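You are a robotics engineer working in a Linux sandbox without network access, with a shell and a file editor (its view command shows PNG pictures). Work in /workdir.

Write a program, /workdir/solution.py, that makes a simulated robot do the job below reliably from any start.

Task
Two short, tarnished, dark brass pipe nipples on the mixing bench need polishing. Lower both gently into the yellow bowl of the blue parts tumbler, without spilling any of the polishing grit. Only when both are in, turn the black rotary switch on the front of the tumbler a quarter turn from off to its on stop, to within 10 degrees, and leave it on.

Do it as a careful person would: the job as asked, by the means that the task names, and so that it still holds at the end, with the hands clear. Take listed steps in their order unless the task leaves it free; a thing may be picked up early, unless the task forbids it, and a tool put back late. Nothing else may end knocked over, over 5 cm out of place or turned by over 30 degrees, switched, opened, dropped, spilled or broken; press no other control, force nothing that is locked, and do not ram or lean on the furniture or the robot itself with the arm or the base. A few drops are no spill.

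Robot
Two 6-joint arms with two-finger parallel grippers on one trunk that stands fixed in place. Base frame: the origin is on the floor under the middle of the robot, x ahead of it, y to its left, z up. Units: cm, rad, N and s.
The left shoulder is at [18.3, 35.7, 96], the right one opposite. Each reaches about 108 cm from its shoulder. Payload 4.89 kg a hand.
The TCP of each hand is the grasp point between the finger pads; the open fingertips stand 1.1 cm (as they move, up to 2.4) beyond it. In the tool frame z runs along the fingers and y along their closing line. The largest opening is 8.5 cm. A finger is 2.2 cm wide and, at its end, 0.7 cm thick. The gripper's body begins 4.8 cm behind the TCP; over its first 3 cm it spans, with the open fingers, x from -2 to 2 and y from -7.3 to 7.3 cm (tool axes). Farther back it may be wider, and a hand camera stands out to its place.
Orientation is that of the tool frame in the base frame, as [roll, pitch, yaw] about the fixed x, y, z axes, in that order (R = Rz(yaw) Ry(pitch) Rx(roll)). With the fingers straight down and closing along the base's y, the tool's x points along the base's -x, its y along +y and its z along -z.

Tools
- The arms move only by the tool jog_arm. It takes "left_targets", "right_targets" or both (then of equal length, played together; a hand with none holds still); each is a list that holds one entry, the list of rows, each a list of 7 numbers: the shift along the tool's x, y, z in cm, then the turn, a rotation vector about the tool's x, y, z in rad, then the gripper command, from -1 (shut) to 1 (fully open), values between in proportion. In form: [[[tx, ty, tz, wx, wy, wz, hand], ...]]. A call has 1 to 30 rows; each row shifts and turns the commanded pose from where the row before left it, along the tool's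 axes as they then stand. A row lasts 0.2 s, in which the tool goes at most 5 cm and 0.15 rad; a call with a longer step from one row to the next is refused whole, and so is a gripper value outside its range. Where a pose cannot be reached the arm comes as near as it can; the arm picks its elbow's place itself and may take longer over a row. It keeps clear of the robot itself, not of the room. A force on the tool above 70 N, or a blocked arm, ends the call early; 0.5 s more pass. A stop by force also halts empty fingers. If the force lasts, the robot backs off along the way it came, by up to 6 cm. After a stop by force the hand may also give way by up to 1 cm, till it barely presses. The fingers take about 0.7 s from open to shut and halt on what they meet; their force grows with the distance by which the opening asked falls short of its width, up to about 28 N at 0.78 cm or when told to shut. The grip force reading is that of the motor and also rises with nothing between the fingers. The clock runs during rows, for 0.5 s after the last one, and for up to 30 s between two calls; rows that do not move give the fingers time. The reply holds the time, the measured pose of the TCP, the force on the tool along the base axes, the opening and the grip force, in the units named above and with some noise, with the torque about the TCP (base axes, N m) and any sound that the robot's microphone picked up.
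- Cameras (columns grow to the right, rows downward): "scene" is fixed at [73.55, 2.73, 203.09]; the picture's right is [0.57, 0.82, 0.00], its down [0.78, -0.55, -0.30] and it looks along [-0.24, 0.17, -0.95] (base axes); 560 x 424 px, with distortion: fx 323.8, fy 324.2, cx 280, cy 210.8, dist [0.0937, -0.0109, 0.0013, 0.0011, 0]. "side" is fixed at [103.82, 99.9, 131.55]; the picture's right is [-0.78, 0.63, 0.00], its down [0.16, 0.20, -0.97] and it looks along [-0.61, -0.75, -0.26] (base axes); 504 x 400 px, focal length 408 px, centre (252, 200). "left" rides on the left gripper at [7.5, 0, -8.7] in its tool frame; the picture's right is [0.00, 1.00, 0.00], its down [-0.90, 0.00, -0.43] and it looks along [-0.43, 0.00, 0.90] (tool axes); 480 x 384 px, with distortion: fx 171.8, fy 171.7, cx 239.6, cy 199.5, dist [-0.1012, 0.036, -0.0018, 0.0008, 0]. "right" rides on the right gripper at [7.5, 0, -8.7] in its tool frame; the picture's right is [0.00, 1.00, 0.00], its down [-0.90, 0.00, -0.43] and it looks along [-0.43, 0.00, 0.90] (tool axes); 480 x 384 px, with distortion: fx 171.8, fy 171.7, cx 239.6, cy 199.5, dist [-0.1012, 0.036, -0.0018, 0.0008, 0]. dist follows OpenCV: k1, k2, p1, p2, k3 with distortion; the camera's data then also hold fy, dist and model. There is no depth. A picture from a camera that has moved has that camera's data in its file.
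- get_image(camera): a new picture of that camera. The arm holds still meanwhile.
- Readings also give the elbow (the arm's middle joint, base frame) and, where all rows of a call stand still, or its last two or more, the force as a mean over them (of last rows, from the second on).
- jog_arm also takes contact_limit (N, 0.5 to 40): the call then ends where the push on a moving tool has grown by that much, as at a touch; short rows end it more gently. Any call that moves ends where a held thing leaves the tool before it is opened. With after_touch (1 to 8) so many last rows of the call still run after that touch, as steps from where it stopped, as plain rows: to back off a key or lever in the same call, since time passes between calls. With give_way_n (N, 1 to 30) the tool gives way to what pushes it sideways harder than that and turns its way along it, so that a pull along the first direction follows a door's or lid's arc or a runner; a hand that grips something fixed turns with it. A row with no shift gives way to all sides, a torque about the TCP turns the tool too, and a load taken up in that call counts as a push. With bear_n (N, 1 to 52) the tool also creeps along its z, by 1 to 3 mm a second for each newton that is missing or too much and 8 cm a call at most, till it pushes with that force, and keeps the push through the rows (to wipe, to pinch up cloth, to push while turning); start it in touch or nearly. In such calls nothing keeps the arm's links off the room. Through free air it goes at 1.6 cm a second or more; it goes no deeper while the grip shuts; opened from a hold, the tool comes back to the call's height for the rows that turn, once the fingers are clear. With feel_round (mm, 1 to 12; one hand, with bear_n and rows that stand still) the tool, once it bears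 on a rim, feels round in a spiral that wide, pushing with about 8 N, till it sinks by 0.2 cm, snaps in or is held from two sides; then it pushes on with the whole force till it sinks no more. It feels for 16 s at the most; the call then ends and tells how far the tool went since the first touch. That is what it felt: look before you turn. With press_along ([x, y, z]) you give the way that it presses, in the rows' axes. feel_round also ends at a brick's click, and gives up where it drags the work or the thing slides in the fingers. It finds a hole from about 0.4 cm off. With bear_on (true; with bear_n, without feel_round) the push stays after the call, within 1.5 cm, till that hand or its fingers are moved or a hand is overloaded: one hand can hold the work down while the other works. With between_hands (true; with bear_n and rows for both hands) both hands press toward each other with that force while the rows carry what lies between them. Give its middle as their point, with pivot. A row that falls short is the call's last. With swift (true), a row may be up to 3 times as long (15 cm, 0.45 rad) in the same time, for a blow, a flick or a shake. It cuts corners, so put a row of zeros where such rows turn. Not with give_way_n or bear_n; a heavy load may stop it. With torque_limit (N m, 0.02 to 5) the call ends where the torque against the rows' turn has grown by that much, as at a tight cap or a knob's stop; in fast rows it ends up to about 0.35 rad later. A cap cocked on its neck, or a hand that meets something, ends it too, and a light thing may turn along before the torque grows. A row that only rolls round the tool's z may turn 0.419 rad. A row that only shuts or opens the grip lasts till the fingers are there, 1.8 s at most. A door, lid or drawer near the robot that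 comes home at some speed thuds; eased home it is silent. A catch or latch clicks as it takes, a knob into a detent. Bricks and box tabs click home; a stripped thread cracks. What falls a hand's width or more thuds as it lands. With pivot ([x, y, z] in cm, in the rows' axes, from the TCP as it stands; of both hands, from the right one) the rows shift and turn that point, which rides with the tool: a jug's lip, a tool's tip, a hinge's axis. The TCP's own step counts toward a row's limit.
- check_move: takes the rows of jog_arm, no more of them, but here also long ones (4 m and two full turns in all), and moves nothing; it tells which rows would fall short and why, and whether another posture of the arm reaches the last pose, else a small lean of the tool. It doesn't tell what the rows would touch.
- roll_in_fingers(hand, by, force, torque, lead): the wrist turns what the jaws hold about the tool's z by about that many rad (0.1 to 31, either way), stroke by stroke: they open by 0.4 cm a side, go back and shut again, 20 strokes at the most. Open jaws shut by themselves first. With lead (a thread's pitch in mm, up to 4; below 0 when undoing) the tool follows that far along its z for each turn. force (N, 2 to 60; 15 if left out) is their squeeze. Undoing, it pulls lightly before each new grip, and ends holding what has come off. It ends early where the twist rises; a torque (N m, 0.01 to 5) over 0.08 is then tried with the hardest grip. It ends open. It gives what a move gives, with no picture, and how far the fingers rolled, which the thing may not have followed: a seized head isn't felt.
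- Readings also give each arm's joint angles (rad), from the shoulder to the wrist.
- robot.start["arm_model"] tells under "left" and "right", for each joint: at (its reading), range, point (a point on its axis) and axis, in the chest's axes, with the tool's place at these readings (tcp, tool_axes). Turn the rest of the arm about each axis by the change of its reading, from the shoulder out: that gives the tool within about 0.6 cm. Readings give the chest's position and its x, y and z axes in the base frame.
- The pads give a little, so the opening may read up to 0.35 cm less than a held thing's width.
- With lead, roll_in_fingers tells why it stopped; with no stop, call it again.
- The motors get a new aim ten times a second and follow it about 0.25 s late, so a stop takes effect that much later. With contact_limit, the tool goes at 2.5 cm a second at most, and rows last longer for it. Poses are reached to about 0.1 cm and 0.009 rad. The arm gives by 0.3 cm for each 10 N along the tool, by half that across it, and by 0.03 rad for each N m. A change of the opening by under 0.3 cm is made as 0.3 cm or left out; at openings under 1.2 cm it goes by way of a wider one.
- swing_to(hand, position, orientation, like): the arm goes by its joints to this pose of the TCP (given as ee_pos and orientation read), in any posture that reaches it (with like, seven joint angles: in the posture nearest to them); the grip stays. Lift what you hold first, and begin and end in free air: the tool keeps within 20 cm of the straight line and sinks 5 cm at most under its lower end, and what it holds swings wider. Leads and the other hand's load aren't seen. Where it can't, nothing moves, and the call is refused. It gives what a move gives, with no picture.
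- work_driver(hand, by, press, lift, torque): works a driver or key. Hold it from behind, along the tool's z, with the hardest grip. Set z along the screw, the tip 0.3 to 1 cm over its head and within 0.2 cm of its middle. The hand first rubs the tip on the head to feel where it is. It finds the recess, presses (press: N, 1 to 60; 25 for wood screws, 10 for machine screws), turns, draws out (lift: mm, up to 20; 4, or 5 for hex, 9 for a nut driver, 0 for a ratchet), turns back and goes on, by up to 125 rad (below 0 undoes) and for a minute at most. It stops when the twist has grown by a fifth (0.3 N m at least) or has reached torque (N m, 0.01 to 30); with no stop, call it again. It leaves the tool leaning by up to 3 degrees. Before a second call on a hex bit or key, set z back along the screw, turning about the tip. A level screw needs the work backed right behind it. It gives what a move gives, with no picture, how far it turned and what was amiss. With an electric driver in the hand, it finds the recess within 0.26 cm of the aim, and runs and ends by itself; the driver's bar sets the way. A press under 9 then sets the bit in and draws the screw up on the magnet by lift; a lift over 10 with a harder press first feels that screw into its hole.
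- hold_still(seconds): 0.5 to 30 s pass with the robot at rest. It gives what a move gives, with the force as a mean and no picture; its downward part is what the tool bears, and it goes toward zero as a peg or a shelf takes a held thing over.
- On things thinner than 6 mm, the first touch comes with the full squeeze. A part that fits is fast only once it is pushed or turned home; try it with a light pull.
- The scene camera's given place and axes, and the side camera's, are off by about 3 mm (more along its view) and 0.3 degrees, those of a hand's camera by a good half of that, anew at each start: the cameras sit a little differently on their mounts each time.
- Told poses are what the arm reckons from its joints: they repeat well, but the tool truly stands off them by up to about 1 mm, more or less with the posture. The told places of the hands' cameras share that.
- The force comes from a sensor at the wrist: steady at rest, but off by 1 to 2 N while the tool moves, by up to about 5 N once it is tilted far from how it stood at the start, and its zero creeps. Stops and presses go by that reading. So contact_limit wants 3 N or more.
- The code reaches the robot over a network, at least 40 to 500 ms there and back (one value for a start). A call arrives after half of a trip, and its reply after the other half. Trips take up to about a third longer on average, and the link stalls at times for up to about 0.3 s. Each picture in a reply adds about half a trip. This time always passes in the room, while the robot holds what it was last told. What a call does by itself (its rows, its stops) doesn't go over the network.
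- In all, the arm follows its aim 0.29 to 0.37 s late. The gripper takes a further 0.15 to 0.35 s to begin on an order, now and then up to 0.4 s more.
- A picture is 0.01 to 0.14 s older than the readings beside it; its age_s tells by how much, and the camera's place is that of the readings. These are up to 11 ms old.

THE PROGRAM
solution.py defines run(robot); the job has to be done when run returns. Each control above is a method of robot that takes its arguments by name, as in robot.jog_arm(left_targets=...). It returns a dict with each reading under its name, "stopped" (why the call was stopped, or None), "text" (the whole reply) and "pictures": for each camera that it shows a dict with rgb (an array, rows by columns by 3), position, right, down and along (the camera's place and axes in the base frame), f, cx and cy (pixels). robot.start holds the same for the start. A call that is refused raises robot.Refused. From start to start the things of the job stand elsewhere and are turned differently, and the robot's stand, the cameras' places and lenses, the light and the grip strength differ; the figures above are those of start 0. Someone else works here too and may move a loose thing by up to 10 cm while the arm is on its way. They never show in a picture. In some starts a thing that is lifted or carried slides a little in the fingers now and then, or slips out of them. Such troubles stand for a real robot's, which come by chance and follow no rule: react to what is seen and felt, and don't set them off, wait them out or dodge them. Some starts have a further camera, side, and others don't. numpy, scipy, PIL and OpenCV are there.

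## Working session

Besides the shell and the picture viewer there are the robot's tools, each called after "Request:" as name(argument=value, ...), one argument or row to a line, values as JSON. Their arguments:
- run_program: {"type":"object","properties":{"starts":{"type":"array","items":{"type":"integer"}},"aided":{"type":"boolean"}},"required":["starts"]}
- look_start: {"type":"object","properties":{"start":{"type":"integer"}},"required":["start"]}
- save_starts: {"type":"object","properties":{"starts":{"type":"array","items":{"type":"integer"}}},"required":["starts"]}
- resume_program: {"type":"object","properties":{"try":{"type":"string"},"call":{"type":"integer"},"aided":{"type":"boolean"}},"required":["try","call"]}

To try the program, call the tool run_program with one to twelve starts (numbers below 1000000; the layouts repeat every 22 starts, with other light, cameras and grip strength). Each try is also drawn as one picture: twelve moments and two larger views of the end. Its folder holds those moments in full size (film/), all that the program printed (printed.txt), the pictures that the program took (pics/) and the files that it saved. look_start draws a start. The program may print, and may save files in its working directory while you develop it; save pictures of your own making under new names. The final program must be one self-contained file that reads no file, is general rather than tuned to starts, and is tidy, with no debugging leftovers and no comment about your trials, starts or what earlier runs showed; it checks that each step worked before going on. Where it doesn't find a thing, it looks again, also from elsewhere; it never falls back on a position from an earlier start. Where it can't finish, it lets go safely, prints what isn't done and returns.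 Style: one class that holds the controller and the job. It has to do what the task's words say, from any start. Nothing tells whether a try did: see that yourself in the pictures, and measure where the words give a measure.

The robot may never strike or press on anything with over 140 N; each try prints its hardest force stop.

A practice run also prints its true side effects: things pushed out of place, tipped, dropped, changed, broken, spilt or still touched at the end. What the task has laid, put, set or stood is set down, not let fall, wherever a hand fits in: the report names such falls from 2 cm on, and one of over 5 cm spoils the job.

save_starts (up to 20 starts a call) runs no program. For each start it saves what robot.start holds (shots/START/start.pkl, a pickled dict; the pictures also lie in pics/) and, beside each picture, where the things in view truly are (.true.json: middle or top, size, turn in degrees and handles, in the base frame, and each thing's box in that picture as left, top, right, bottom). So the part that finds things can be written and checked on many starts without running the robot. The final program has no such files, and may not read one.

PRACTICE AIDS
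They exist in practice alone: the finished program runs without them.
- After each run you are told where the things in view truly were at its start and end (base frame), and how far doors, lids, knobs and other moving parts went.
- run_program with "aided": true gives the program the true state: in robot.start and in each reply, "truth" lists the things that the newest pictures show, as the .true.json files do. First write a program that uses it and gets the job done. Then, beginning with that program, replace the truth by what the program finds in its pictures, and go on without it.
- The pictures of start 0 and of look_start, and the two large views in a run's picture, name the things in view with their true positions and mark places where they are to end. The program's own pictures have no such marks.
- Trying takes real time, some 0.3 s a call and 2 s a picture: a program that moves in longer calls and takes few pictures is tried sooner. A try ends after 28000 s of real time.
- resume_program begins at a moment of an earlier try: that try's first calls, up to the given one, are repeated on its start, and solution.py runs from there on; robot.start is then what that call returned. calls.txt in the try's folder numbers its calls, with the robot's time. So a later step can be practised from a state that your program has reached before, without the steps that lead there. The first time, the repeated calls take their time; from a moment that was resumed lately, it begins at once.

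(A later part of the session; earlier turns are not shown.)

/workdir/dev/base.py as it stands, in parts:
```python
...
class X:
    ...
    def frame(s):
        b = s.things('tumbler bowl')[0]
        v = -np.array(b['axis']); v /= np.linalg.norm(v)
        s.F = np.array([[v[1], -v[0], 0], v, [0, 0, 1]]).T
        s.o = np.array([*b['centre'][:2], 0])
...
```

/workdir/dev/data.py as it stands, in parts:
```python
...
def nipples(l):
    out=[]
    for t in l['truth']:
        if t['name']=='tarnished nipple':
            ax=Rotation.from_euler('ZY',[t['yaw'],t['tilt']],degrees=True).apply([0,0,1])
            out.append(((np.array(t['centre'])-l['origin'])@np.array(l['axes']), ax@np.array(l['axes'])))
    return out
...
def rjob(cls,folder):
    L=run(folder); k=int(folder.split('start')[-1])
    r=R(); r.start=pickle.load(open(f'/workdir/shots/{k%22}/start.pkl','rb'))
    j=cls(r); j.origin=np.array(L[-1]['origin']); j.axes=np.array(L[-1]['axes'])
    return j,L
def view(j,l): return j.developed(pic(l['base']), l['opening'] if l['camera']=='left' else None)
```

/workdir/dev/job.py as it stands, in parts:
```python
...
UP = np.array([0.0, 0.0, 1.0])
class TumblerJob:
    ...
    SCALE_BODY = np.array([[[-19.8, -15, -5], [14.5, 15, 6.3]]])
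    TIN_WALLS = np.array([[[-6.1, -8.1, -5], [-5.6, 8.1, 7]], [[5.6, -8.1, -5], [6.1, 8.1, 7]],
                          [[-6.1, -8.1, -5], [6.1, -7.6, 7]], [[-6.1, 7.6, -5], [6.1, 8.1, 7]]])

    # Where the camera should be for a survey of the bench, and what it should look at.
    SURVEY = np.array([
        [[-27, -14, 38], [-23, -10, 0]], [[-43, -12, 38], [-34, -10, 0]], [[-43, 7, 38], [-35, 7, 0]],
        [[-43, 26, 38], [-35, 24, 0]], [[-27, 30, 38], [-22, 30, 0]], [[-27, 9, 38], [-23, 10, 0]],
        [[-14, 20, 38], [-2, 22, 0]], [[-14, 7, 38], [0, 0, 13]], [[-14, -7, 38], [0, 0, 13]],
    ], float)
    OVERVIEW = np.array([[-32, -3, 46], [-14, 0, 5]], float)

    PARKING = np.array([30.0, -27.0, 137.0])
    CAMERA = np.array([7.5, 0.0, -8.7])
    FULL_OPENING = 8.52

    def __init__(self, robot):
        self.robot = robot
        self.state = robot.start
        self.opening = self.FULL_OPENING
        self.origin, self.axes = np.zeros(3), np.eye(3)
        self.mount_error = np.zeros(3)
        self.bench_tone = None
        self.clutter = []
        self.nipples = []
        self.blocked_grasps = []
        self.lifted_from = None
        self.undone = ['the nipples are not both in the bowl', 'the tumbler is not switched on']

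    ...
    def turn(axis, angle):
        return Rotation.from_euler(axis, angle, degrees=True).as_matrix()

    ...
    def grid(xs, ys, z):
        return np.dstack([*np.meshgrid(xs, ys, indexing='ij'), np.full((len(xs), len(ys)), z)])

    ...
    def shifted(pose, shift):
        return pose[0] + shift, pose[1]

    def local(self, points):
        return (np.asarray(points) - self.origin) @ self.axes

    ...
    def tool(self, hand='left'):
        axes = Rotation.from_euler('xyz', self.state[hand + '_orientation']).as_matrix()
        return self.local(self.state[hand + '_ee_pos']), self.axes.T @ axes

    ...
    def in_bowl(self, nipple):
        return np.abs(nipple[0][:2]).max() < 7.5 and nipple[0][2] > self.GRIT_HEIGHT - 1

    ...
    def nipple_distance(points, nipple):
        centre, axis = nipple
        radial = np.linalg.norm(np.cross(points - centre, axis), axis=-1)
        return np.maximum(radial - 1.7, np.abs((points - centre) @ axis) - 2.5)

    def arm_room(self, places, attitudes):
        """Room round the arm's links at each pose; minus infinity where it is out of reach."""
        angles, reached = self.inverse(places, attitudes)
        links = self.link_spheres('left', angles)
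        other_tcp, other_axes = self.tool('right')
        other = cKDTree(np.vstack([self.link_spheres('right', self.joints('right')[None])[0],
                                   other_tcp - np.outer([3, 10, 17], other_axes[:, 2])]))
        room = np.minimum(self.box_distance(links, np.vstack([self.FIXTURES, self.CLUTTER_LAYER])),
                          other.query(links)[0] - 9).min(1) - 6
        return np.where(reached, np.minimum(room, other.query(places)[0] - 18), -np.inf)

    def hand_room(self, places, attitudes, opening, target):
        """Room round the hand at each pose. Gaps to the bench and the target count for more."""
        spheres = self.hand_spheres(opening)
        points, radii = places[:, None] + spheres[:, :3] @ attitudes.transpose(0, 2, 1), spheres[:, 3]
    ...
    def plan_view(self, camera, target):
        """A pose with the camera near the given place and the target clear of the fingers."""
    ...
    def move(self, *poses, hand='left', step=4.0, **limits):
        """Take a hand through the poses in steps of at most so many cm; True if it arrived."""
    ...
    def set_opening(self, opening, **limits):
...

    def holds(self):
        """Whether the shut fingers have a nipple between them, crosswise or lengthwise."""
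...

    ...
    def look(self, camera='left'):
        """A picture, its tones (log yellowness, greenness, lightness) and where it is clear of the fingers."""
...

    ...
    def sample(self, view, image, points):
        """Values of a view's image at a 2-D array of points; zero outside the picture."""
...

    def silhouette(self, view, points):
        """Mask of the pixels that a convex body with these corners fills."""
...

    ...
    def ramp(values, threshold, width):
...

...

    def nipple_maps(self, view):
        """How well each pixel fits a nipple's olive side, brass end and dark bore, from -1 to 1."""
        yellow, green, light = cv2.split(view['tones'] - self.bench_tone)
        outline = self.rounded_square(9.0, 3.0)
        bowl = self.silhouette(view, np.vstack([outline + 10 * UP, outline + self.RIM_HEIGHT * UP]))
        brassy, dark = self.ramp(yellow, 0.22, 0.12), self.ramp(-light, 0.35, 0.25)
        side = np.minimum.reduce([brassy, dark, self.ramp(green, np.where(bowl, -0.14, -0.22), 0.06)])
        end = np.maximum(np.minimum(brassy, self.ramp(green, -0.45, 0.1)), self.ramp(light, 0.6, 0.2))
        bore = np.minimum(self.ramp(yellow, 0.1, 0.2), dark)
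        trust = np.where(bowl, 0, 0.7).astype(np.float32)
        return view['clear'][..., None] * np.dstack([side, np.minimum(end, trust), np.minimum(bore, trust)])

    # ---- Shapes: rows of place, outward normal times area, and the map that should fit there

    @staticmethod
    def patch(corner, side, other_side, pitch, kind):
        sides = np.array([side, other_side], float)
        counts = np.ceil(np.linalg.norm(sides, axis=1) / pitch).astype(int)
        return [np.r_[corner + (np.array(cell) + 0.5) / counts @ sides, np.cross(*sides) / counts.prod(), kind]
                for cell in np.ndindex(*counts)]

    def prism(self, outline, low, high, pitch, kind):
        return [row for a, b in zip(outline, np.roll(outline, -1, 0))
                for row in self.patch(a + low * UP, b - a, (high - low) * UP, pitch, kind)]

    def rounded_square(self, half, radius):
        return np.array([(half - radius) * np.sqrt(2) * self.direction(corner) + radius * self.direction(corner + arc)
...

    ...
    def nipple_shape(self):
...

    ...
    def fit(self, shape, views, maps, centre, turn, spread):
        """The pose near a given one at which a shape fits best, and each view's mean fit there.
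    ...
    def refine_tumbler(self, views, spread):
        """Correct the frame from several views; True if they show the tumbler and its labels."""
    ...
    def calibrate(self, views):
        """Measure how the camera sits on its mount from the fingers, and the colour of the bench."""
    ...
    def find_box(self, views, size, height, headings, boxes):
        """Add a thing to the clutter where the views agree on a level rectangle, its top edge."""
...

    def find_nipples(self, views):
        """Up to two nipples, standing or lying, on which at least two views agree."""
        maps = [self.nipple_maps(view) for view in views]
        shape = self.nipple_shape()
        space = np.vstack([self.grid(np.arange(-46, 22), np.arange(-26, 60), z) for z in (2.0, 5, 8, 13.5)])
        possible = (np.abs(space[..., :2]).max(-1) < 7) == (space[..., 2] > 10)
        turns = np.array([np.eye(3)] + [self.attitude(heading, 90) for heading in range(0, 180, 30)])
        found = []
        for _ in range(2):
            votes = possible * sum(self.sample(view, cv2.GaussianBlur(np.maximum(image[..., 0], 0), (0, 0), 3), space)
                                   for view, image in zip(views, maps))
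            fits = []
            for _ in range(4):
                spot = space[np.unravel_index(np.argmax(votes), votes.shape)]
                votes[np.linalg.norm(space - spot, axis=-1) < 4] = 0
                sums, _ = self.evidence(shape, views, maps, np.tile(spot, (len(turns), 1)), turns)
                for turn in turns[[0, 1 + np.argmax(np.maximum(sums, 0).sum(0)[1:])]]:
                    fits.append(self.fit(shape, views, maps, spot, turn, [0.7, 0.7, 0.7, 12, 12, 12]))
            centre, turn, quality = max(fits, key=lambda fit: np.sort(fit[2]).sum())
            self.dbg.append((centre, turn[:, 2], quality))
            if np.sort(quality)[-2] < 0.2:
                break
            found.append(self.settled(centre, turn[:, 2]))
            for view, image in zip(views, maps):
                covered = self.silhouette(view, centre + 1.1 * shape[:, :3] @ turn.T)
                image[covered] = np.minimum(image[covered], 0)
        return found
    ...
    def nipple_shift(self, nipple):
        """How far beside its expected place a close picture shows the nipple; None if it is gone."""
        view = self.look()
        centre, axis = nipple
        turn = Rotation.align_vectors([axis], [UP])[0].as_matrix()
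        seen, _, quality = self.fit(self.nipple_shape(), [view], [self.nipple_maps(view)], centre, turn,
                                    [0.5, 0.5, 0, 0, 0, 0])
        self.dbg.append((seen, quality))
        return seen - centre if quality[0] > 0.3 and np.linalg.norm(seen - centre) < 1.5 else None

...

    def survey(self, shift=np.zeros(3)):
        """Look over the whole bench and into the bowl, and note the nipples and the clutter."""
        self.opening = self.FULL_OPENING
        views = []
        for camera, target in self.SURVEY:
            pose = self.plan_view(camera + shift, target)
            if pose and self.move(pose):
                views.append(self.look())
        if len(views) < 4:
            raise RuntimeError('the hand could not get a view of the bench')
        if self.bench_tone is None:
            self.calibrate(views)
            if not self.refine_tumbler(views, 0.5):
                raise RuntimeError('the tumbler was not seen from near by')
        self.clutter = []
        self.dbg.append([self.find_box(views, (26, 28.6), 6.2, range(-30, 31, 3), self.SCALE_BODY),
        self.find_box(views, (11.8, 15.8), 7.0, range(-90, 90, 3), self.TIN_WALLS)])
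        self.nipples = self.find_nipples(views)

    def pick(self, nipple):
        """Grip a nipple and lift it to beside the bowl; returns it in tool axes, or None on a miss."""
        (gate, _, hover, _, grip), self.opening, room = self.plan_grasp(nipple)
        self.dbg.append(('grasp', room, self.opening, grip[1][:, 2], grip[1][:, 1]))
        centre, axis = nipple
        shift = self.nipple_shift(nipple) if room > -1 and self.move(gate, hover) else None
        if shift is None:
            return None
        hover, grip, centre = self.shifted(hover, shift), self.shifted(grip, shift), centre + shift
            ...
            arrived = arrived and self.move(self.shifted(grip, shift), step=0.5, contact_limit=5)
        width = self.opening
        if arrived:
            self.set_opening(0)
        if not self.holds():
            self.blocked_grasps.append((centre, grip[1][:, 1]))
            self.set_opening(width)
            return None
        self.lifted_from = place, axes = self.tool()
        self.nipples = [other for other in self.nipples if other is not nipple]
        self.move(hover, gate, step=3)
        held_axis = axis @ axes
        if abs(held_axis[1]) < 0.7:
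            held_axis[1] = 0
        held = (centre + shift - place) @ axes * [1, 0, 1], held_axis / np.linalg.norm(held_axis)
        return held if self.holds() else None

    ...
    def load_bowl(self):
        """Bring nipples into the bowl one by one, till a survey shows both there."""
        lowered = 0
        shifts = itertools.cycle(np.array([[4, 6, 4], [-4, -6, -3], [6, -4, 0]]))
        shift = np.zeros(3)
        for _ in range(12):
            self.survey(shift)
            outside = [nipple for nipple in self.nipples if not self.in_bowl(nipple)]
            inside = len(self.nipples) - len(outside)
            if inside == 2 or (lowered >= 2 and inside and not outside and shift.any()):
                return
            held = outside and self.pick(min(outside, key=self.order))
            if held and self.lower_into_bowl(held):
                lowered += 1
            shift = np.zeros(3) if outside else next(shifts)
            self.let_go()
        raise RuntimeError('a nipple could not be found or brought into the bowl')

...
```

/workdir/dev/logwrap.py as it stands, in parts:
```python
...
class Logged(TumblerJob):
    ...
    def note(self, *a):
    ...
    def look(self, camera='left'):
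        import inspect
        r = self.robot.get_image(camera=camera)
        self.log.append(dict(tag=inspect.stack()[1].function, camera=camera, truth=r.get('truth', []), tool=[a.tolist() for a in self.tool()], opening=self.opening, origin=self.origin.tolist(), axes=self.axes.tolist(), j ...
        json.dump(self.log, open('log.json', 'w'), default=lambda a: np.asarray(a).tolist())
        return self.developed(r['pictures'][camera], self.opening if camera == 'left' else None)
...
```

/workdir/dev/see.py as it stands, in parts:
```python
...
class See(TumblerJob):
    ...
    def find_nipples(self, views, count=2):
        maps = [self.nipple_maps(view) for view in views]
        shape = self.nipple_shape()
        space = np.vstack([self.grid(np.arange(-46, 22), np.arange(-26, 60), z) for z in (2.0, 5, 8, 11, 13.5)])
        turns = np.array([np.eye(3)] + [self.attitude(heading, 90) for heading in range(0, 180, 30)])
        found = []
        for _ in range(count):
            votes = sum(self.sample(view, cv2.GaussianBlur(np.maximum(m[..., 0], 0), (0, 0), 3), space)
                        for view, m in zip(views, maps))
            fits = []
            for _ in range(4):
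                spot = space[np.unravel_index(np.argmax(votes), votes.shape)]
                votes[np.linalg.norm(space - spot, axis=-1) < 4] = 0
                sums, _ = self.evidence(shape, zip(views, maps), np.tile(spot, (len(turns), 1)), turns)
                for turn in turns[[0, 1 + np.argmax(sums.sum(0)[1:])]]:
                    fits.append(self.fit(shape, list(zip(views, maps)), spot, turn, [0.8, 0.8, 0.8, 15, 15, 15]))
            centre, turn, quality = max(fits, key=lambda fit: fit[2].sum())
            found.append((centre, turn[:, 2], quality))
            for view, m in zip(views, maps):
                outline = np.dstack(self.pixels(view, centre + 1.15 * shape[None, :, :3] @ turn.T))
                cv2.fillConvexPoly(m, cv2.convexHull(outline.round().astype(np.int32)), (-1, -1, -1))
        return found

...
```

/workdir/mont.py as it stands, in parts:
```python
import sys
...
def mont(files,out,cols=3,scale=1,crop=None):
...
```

View /tmp/a.png

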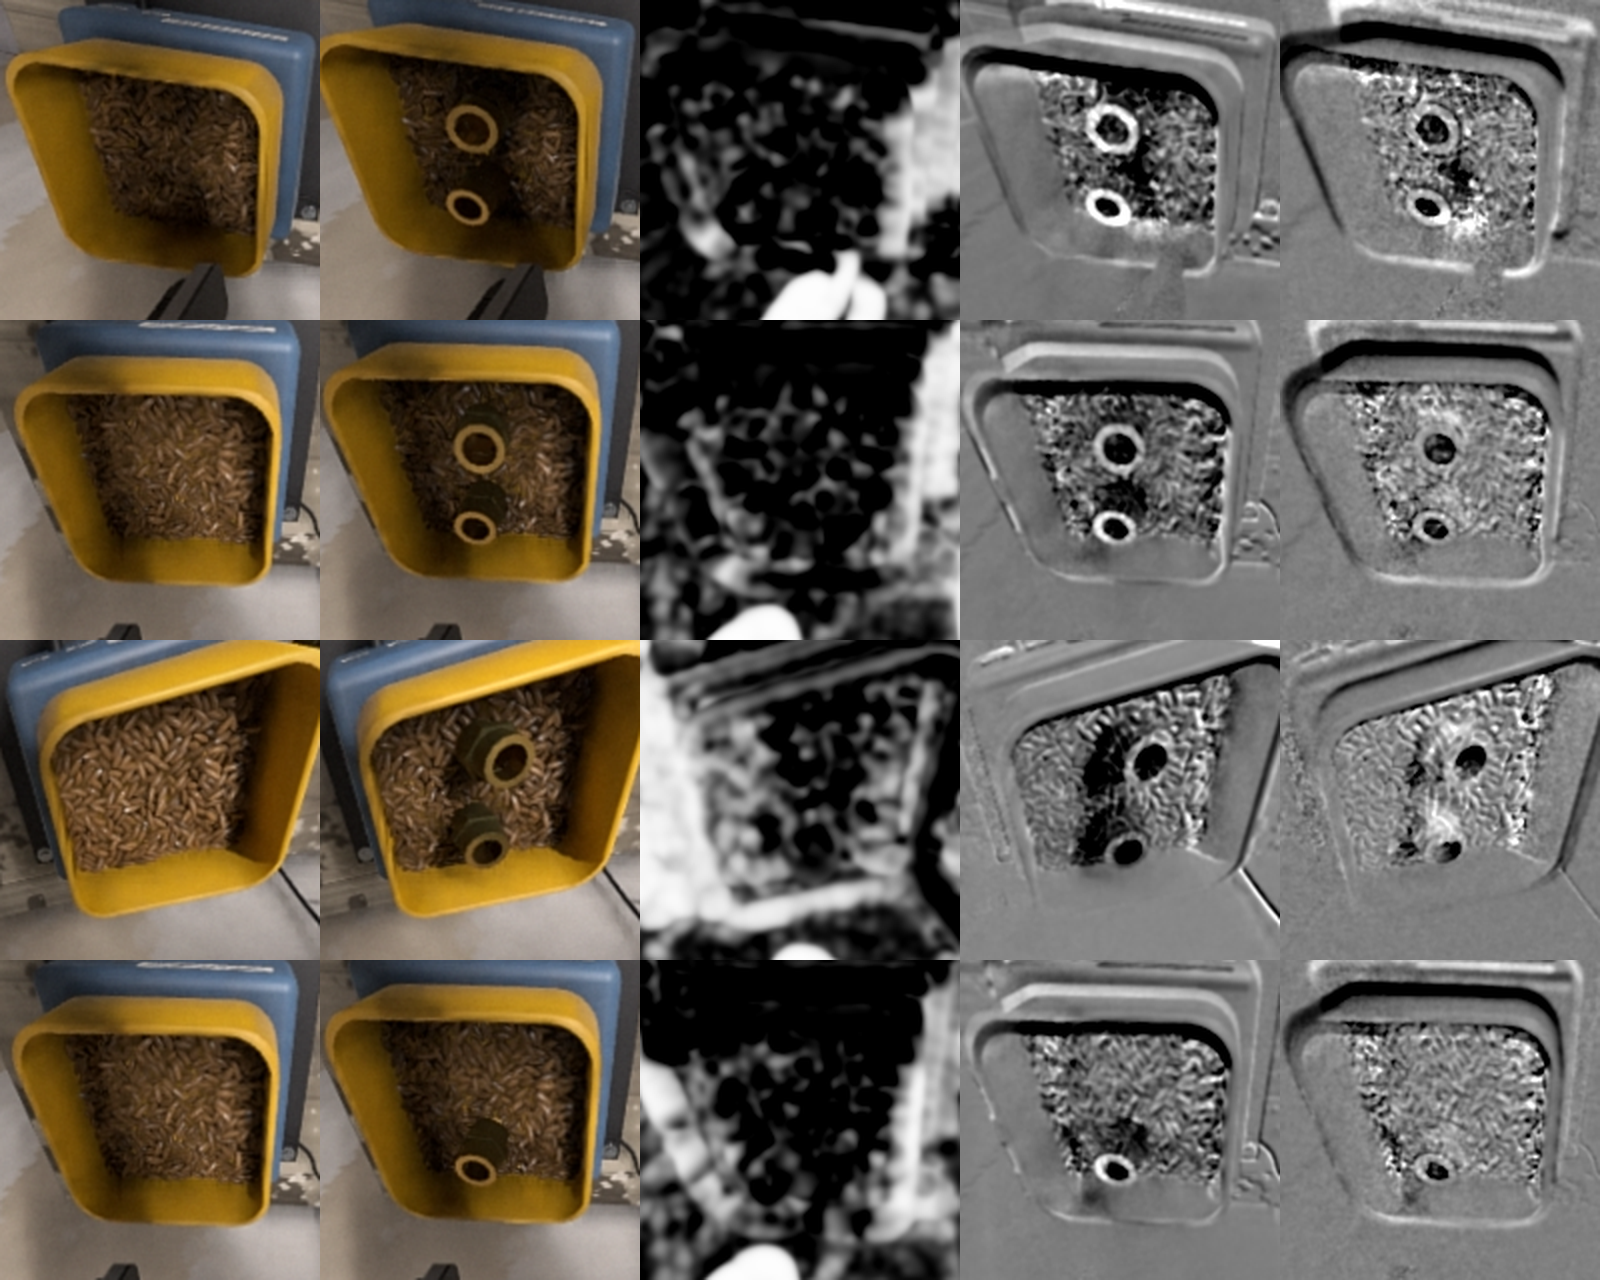

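```bash
cd /workdir/dev; cat > t14.py <<'E'
from data import *
from job import *
from mont import mont
j,L=rjob(TumblerJob,'/workdir/runs/011_start18')
j.mount_error=np.array([-.05,.42,.15])
out=[]
def ncc(a,b,s=3):
    G=lambda x,s:cv2.GaussianBlur(x,(0,0),s)
    a=a-G(a,2.5); b=b-G(b,2.5)
    return 2*G(a*b,s)/(G(a*a+b*b,s)+1e-4)
ax=np.arange(-8,8,.1)
for a,b in ((7,47),(8,48),(9,49),(8,37),(8,49)):
    r=view(j,L[a]); v=view(j,L[b])
    sc=[]
    for z in np.arange(10.5,12.6,.1):
        P=j.grid(ax,ax,z); n=ncc(j.sample(r,r['tones'],P)[...,2],j.sample(v,v['tones'],P)[...,2]); sc.append((n[30:-30,30:-30].mean(),z))
    print(max(sc)); z=max(sc)[1];P=j.grid(ax,ax,z)
    g=lambda a:np.dstack([np.clip(a*255,0,255).astype(np.uint8)]*3)
    A,B=j.sample(r,r['tones'],P),j.sample(v,v['tones'],P)
    d=B-A
    out+=[j.sample(r,r['rgb'],P),j.sample(v,v['rgb'],P),g(ncc(A[...,2],B[...,2])),g(d[...,2]/2+.5),g(d[...,1]*2+.5)]
mont(out,'/tmp/a.png',5,1.8)
E
python t14.py
```

```text
(np.float32(0.22581026), np.float64(10.5))
(np.float32(0.27121407), np.float64(12.399999999999993))
(np.float32(0.40773988), np.float64(10.5))
(np.float32(0.48908198), np.float64(10.7))
(np.float32(0.22818077), np.float64(11.499999999999996))
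```

View /tmp/a.png

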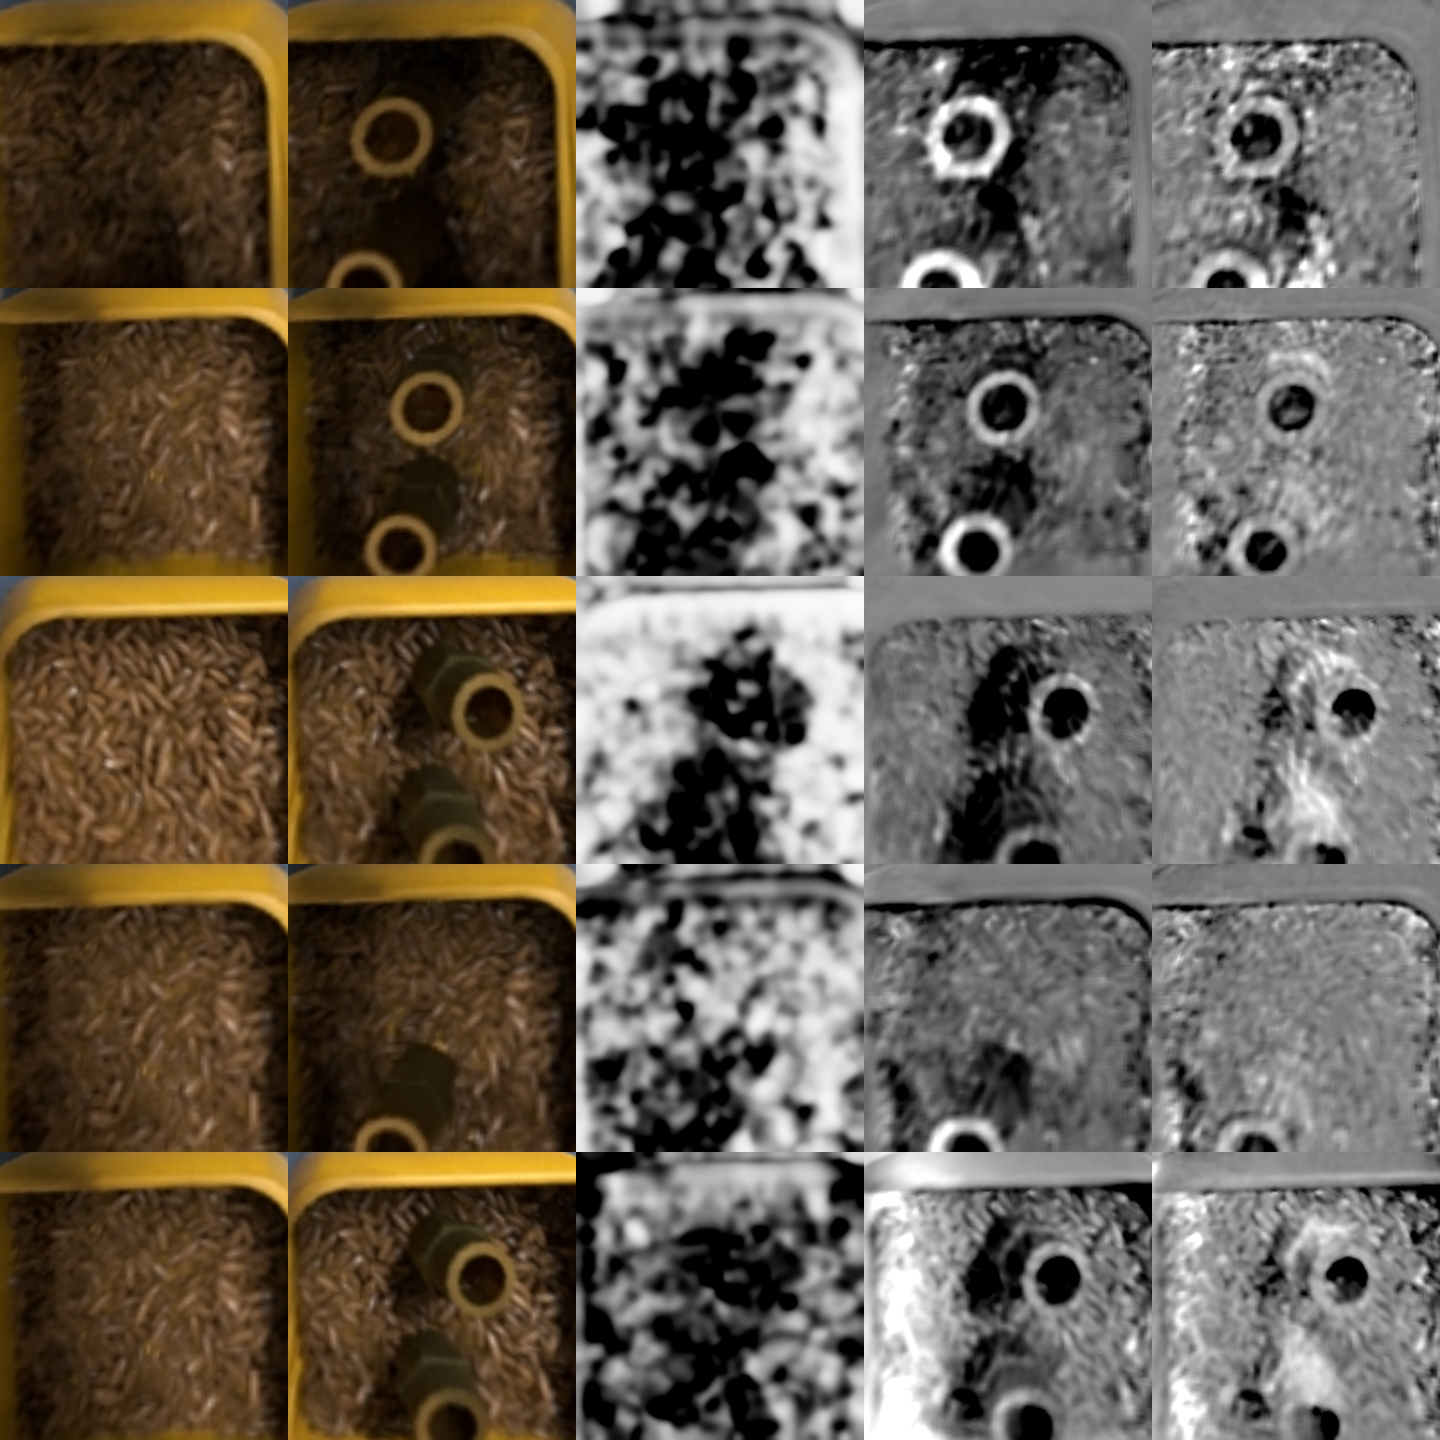

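```bash
cd /workdir/dev; python - <<'E'
s=open('job.py').read()
def rep(a,b,c=1):
    global s
    assert s.count(a)==c,(a,s.count(a)); s=s.replace(a,b)
old=s[s.index("    def nipple_maps(self, view):"):s.index("    # ---- Shapes")]
new='''    def nipple_maps(self, view):
        """How well each pixel fits a nipple's olive side, brass end and dark bore, from -1 to 1."""
        yellow, green, light = cv2.split(view['tones'] - self.bench_tone)
        outline = self.rounded_square(9.0, 3.0)
        bowl = self.silhouette(view, np.vstack([outline + 10 * UP, outline + self.RIM_HEIGHT * UP]))
        brassy, dark = self.ramp(yellow, 0.22, 0.12), self.ramp(-light, 0.35, 0.25)
        side = np.minimum.reduce([brassy, dark, self.ramp(green, -0.22, 0.06)])
        end = np.maximum(np.minimum(brassy, self.ramp(green, -0.45, 0.1)), self.ramp(light, 0.6, 0.2))
        bore = np.minimum(self.ramp(yellow, 0.1, 0.2), dark)
        return (view['clear'] * ~bowl)[..., None] * np.dstack([side, np.minimum(end, 0.7), np.minimum(bore, 0.7)])

    def cover_maps(self, view, empty):
        """How surely each pixel has lost the pattern of the grit that a view of the empty bowl shows."""
        camera, axes = self.lens(view)
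        lens = np.array([[view['f'], 0, view['cx']], [0, view.get('fy', view['f']), view['cy']], [0, 0, 1]])
        pixels = np.dstack(np.indices(view['clear'].shape, float)[::-1])
        slopes = cv2.undistortPoints(pixels.reshape(-1, 1, 2), lens, np.array(view.get('dist', np.zeros(5))))
        rays = slopes.reshape(pixels.shape) @ axes[:2] + axes[2]
        floor = camera + rays * (self.GRIT_HEIGHT - camera[2]) / np.minimum(rays[..., 2:], -0.01)
        before, now = (light - cv2.GaussianBlur(light, (0, 0), 2)
                       for light in (self.sample(empty, empty['tones'], floor)[..., 2], view['tones'][..., 2]))
        kept, pattern = (cv2.GaussianBlur(before * light, (0, 0), 2) for light in (now, before))
        cover = self.ramp(-kept / (pattern + 1e-4), -0.4, 0.4) * (np.abs(floor[..., :2]).max(-1) < 6.8)
        return np.dstack([view['clear'] * cover] * 3)

'''
s=s.replace(old,new)

rep('''    def find_nipples(self, views):
        """Up to two nipples, standing or lying, on which at least two views agree."""
        maps = [self.nipple_maps(view) for view in views]
        shape = self.nipple_shape()
        space = np.vstack([self.grid(np.arange(-46, 22), np.arange(-26, 60), z) for z in (2.0, 5, 8, 13.5)])
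        possible = (np.abs(space[..., :2]).max(-1) < 7) == (space[..., 2] > 10)
''','''    def find_nipples(self, views, maps, space):
        """Up to two nipples near a grid of places, standing or lying, on which at least two views agree."""
        shape = self.nipple_shape()
''')
rep('''            votes = possible * sum(self.sample(view, cv2.GaussianBlur(np.maximum(image[..., 0], 0), (0, 0), 3), space)
                                   for view, image in zip(views, maps))
''','''            votes = sum(self.sample(view, cv2.GaussianBlur(np.maximum(image[..., 0], 0), (0, 0), 3), space)
                        for view, image in zip(views, maps))
''')
rep("key=lambda fit: np.sort(fit[2]).sum())","key=lambda fit: fit[2].sum())")
rep('''        seen, _, quality = self.fit(self.nipple_shape(), [view], [self.nipple_maps(view)], centre, turn,
                                    [0.5, 0.5, 0, 0, 0, 0])
''','''        shape = self.nipple_shape()
        seen, _, quality = self.fit(shape[shape[:, :3] @ turn[2] > 0.9], [view], [self.nipple_maps(view)],
                                    centre, turn, [0.5, 0.5, 0, 0, 0, 0])
''')
rep('''        [[-14, 20, 38], [-2, 22, 0]], [[-14, 7, 38], [0, 0, 13]], [[-14, -7, 38], [0, 0, 13]],
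    ], float)
''','''        [[-14, 20, 38], [-2, 22, 0]],
    ], float)
    BOWL_VIEWS = np.array([[[-14, 9, 38], [0, 0, 13]], [[-20, 0, 42], [0, 0, 13]], [[-14, -9, 38], [0, 0, 13]]], float)
''')
old=s[s.index("    def survey(self, shift"):s.index("    def pick(self")]
new='''    def tour(self, poses):
        """Views from those of the poses that the hand can get to, each with its pose in the base frame."""
        self.opening = self.FULL_OPENING
        return [dict(self.look(), pose=(self.origin + self.axes @ pose[0], self.axes @ pose[1]))
                for pose in poses if pose and self.move(pose)]

    def survey(self, shift):
        """Look over the whole bench and into the bowl, and note the nipples and the clutter."""
        views = self.tour([self.plan_view(camera + shift, target) for camera, target in self.SURVEY])
        if len(views) < 3:
            raise RuntimeError('the hand could not get a view of the bench')
        if not self.empty_bowl:
            self.empty_bowl = bowl_views = self.tour([self.plan_view(*view) for view in self.BOWL_VIEWS])
            self.calibrate(views + bowl_views)
            if not self.refine_tumbler(views + bowl_views, 0.5):
                raise RuntimeError('the tumbler was not seen from near by')
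        else:
            bowl_views = self.tour([(self.local(view['pose'][0]), self.axes.T @ view['pose'][1])
                                    for view in self.empty_bowl])
        if len(bowl_views) < max(len(self.empty_bowl), 2):
            raise RuntimeError('the hand could not get a view into the bowl')
        views += bowl_views
        self.clutter = []
        self.dbg.append([self.find_box(views, (11.8, 15.8), 7.0, range(-90, 90, 3), self.TIN_WALLS),
        self.find_box(views, (26, 28.6), 6.2, range(-30, 31, 3), self.SCALE_BODY)])
        bench = np.vstack([self.grid(np.arange(-46, 22), np.arange(-26, 60), z) for z in (2, 5, 8)])
        bowl = self.grid(np.arange(-6, 6.5, 0.5), np.arange(-6, 6.5, 0.5), self.GRIT_HEIGHT + 1.7)
        self.nipples = self.find_nipples(views, [self.nipple_maps(view) for view in views], bench)
        self.nipples += self.find_nipples(bowl_views, list(map(self.cover_maps, bowl_views, self.empty_bowl)), bowl)

'''
s=s.replace(old,new)
rep("        self.clutter = []\n        self.nipples = []\n","        self.empty_bowl = []\n        self.clutter = []\n        self.nipples = []\n")
old=s[s.index("        centre, axis = nipple\n        shift = self.nipple_shift(nipple) if room"):s.index("        self.lifted_from = place")]
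new='''        centre, axis = nipple
        self.tried_grasps.append((centre, grip[1][:, 1]))
        shift = self.nipple_shift(nipple) if room > -1 and self.move(gate, hover) else None
        if shift is None:
            return None
        hover, grip, centre = self.shifted(hover, shift), self.shifted(grip, shift), centre + shift
        if not self.move(hover, grip, contact_limit=5) and self.tool()[0][2] > grip[0][2] + 0.4:
            return None
        shift = self.nipple_shift((centre, axis))
        if shift is not None and np.linalg.norm(shift) > 0.5:
            centre = centre + shift
            self.move(self.shifted(grip, shift), step=0.5, contact_limit=5)
        width = self.opening
        self.set_opening(0)
        if not self.holds():
            self.set_opening(width)
            return None
'''
s=s.replace(old,new)
rep("held = (centre + shift - place) @ axes","held = (centre - place) @ axes")
s=s.replace('blocked_grasps','tried_grasps')
rep("(lowered >= 2 and inside and not outside and shift.any())","(lowered >= 2 and not outside)")
open('job.py','w').write(s)
E
sed -i "s/tag=inspect.stack()\[1\].function/tag=[f.function for f in inspect.stack()[1:] if f.function[0] != '<'][0]/" logwrap.py
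cd ..; cat dev/job.py dev/logwrap.py > solution.py; python -c "import solution"
cd dev; cat > t15.py <<'E'
from data import *
from job import *
from mont import mont
import time
j,L=rjob(TumblerJob,'/workdir/runs/011_start18')
j.mount_error=np.array([-.05,.42,.15])
E=[view(j,L[i]) for i in (7,8,9)]
for ids in ((7,8,9),(15,16,17),(36,37,38),(47,48,49)):
    V=[view(j,L[i]) for i in ids]; t=time.time()
    M=list(map(j.cover_maps,V,E)); j.dbg.clear()
    bowl = j.grid(np.arange(-6, 6.5, 0.5), np.arange(-6, 6.5, 0.5), j.GRIT_HEIGHT + 1.7)
    j.find_nipples(V,M,bowl); print(j.dbg,time.time()-t); print('   ',nipples(L[ids[1]]))
E
python t15.py
```

```text
[(array([-10.43,  -8.13,  24.  ]), array([ 0.76, -0.13,  0.64]), array([0., 0., 0.]))] 0.5990698337554932
    [(array([-2.94, 17.03,  2.01]), array([0., 0., 1.])), (array([-26.46,  -5.33,   2.01]), array([0., 0., 1.]))]
[(array([-4.94,  5.86, 12.12]), array([-0.41,  0.34,  0.85]), array([0.7 , 0.29, 0.11])), (array([-3.56,  0.61, 10.93]), array([-0.44, -0.86,  0.27]), array([0.92, 0.  , 0.13]))] 1.3485252857208252
    [(array([-4.14, 17.37,  2.41]), array([0., 0., 1.])), (array([-26.86,  -5.81,   2.41]), array([0., 0., 1.]))]
[(array([ 2.09, -0.41, 15.06]), array([-0.34, -0.23,  0.91]), array([0.68, 0.25, 0.36])), (array([ 1.23,  0.67, 13.2 ]), array([ 0.43,  0.87, -0.24]), array([0.31, 0.  , 0.  ]))] 1.3108115196228027
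    [(array([-4.14, 17.37,  2.41]), array([0., 0., 1.])), (array([ 3.3 , -0.15, 13.91]), array([-0.12,  0.  ,  0.99]))]
[(array([-0.16, -0.11, 13.77]), array([-0.98,  0.  ,  0.2 ]), array([0.73, 0.38, 0.5 ])), (array([-3.93,  0.3 , 13.5 ]), array([-0.04, -0.34,  0.94]), array([0.36, 0.38, 0.1 ]))] 1.0834934711456299
    [(array([-3.12,  0.59, 13.91]), array([0.1 , 0.12, 0.99])), (array([ 3.51, -0.25, 13.71]), array([-0.02,  0.  ,  1.  ]))]
```

```bash
cd /workdir; cat > dev/collect.py <<'E'
class Collect(Logged):
    def survey(self, *a):
        super().survey(*a)
        T = []
        for l in self.log[-3:]:
            for t in l['truth']:
                if t['name'] == 'tarnished nipple':
                    n = self.local(t['centre']), Rotation.from_euler('ZY', [t['yaw'], t['tilt']], degrees=True).apply([0, 0, 1]) @ self.axes
                    if self.in_bowl(n) and all(np.linalg.norm(n[0] - m[0]) > 1 for m in T): T.append(n)
        self.nipples = [n for n in self.nipples if not self.in_bowl(n)] + T
def run(robot):
    j = Collect(robot)
    try: j.run()
    finally: j.note('end')
E
cat dev/job.py dev/logwrap.py dev/collect.py > solution.py; python -c "import solution"
```

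```text
(no output)
```

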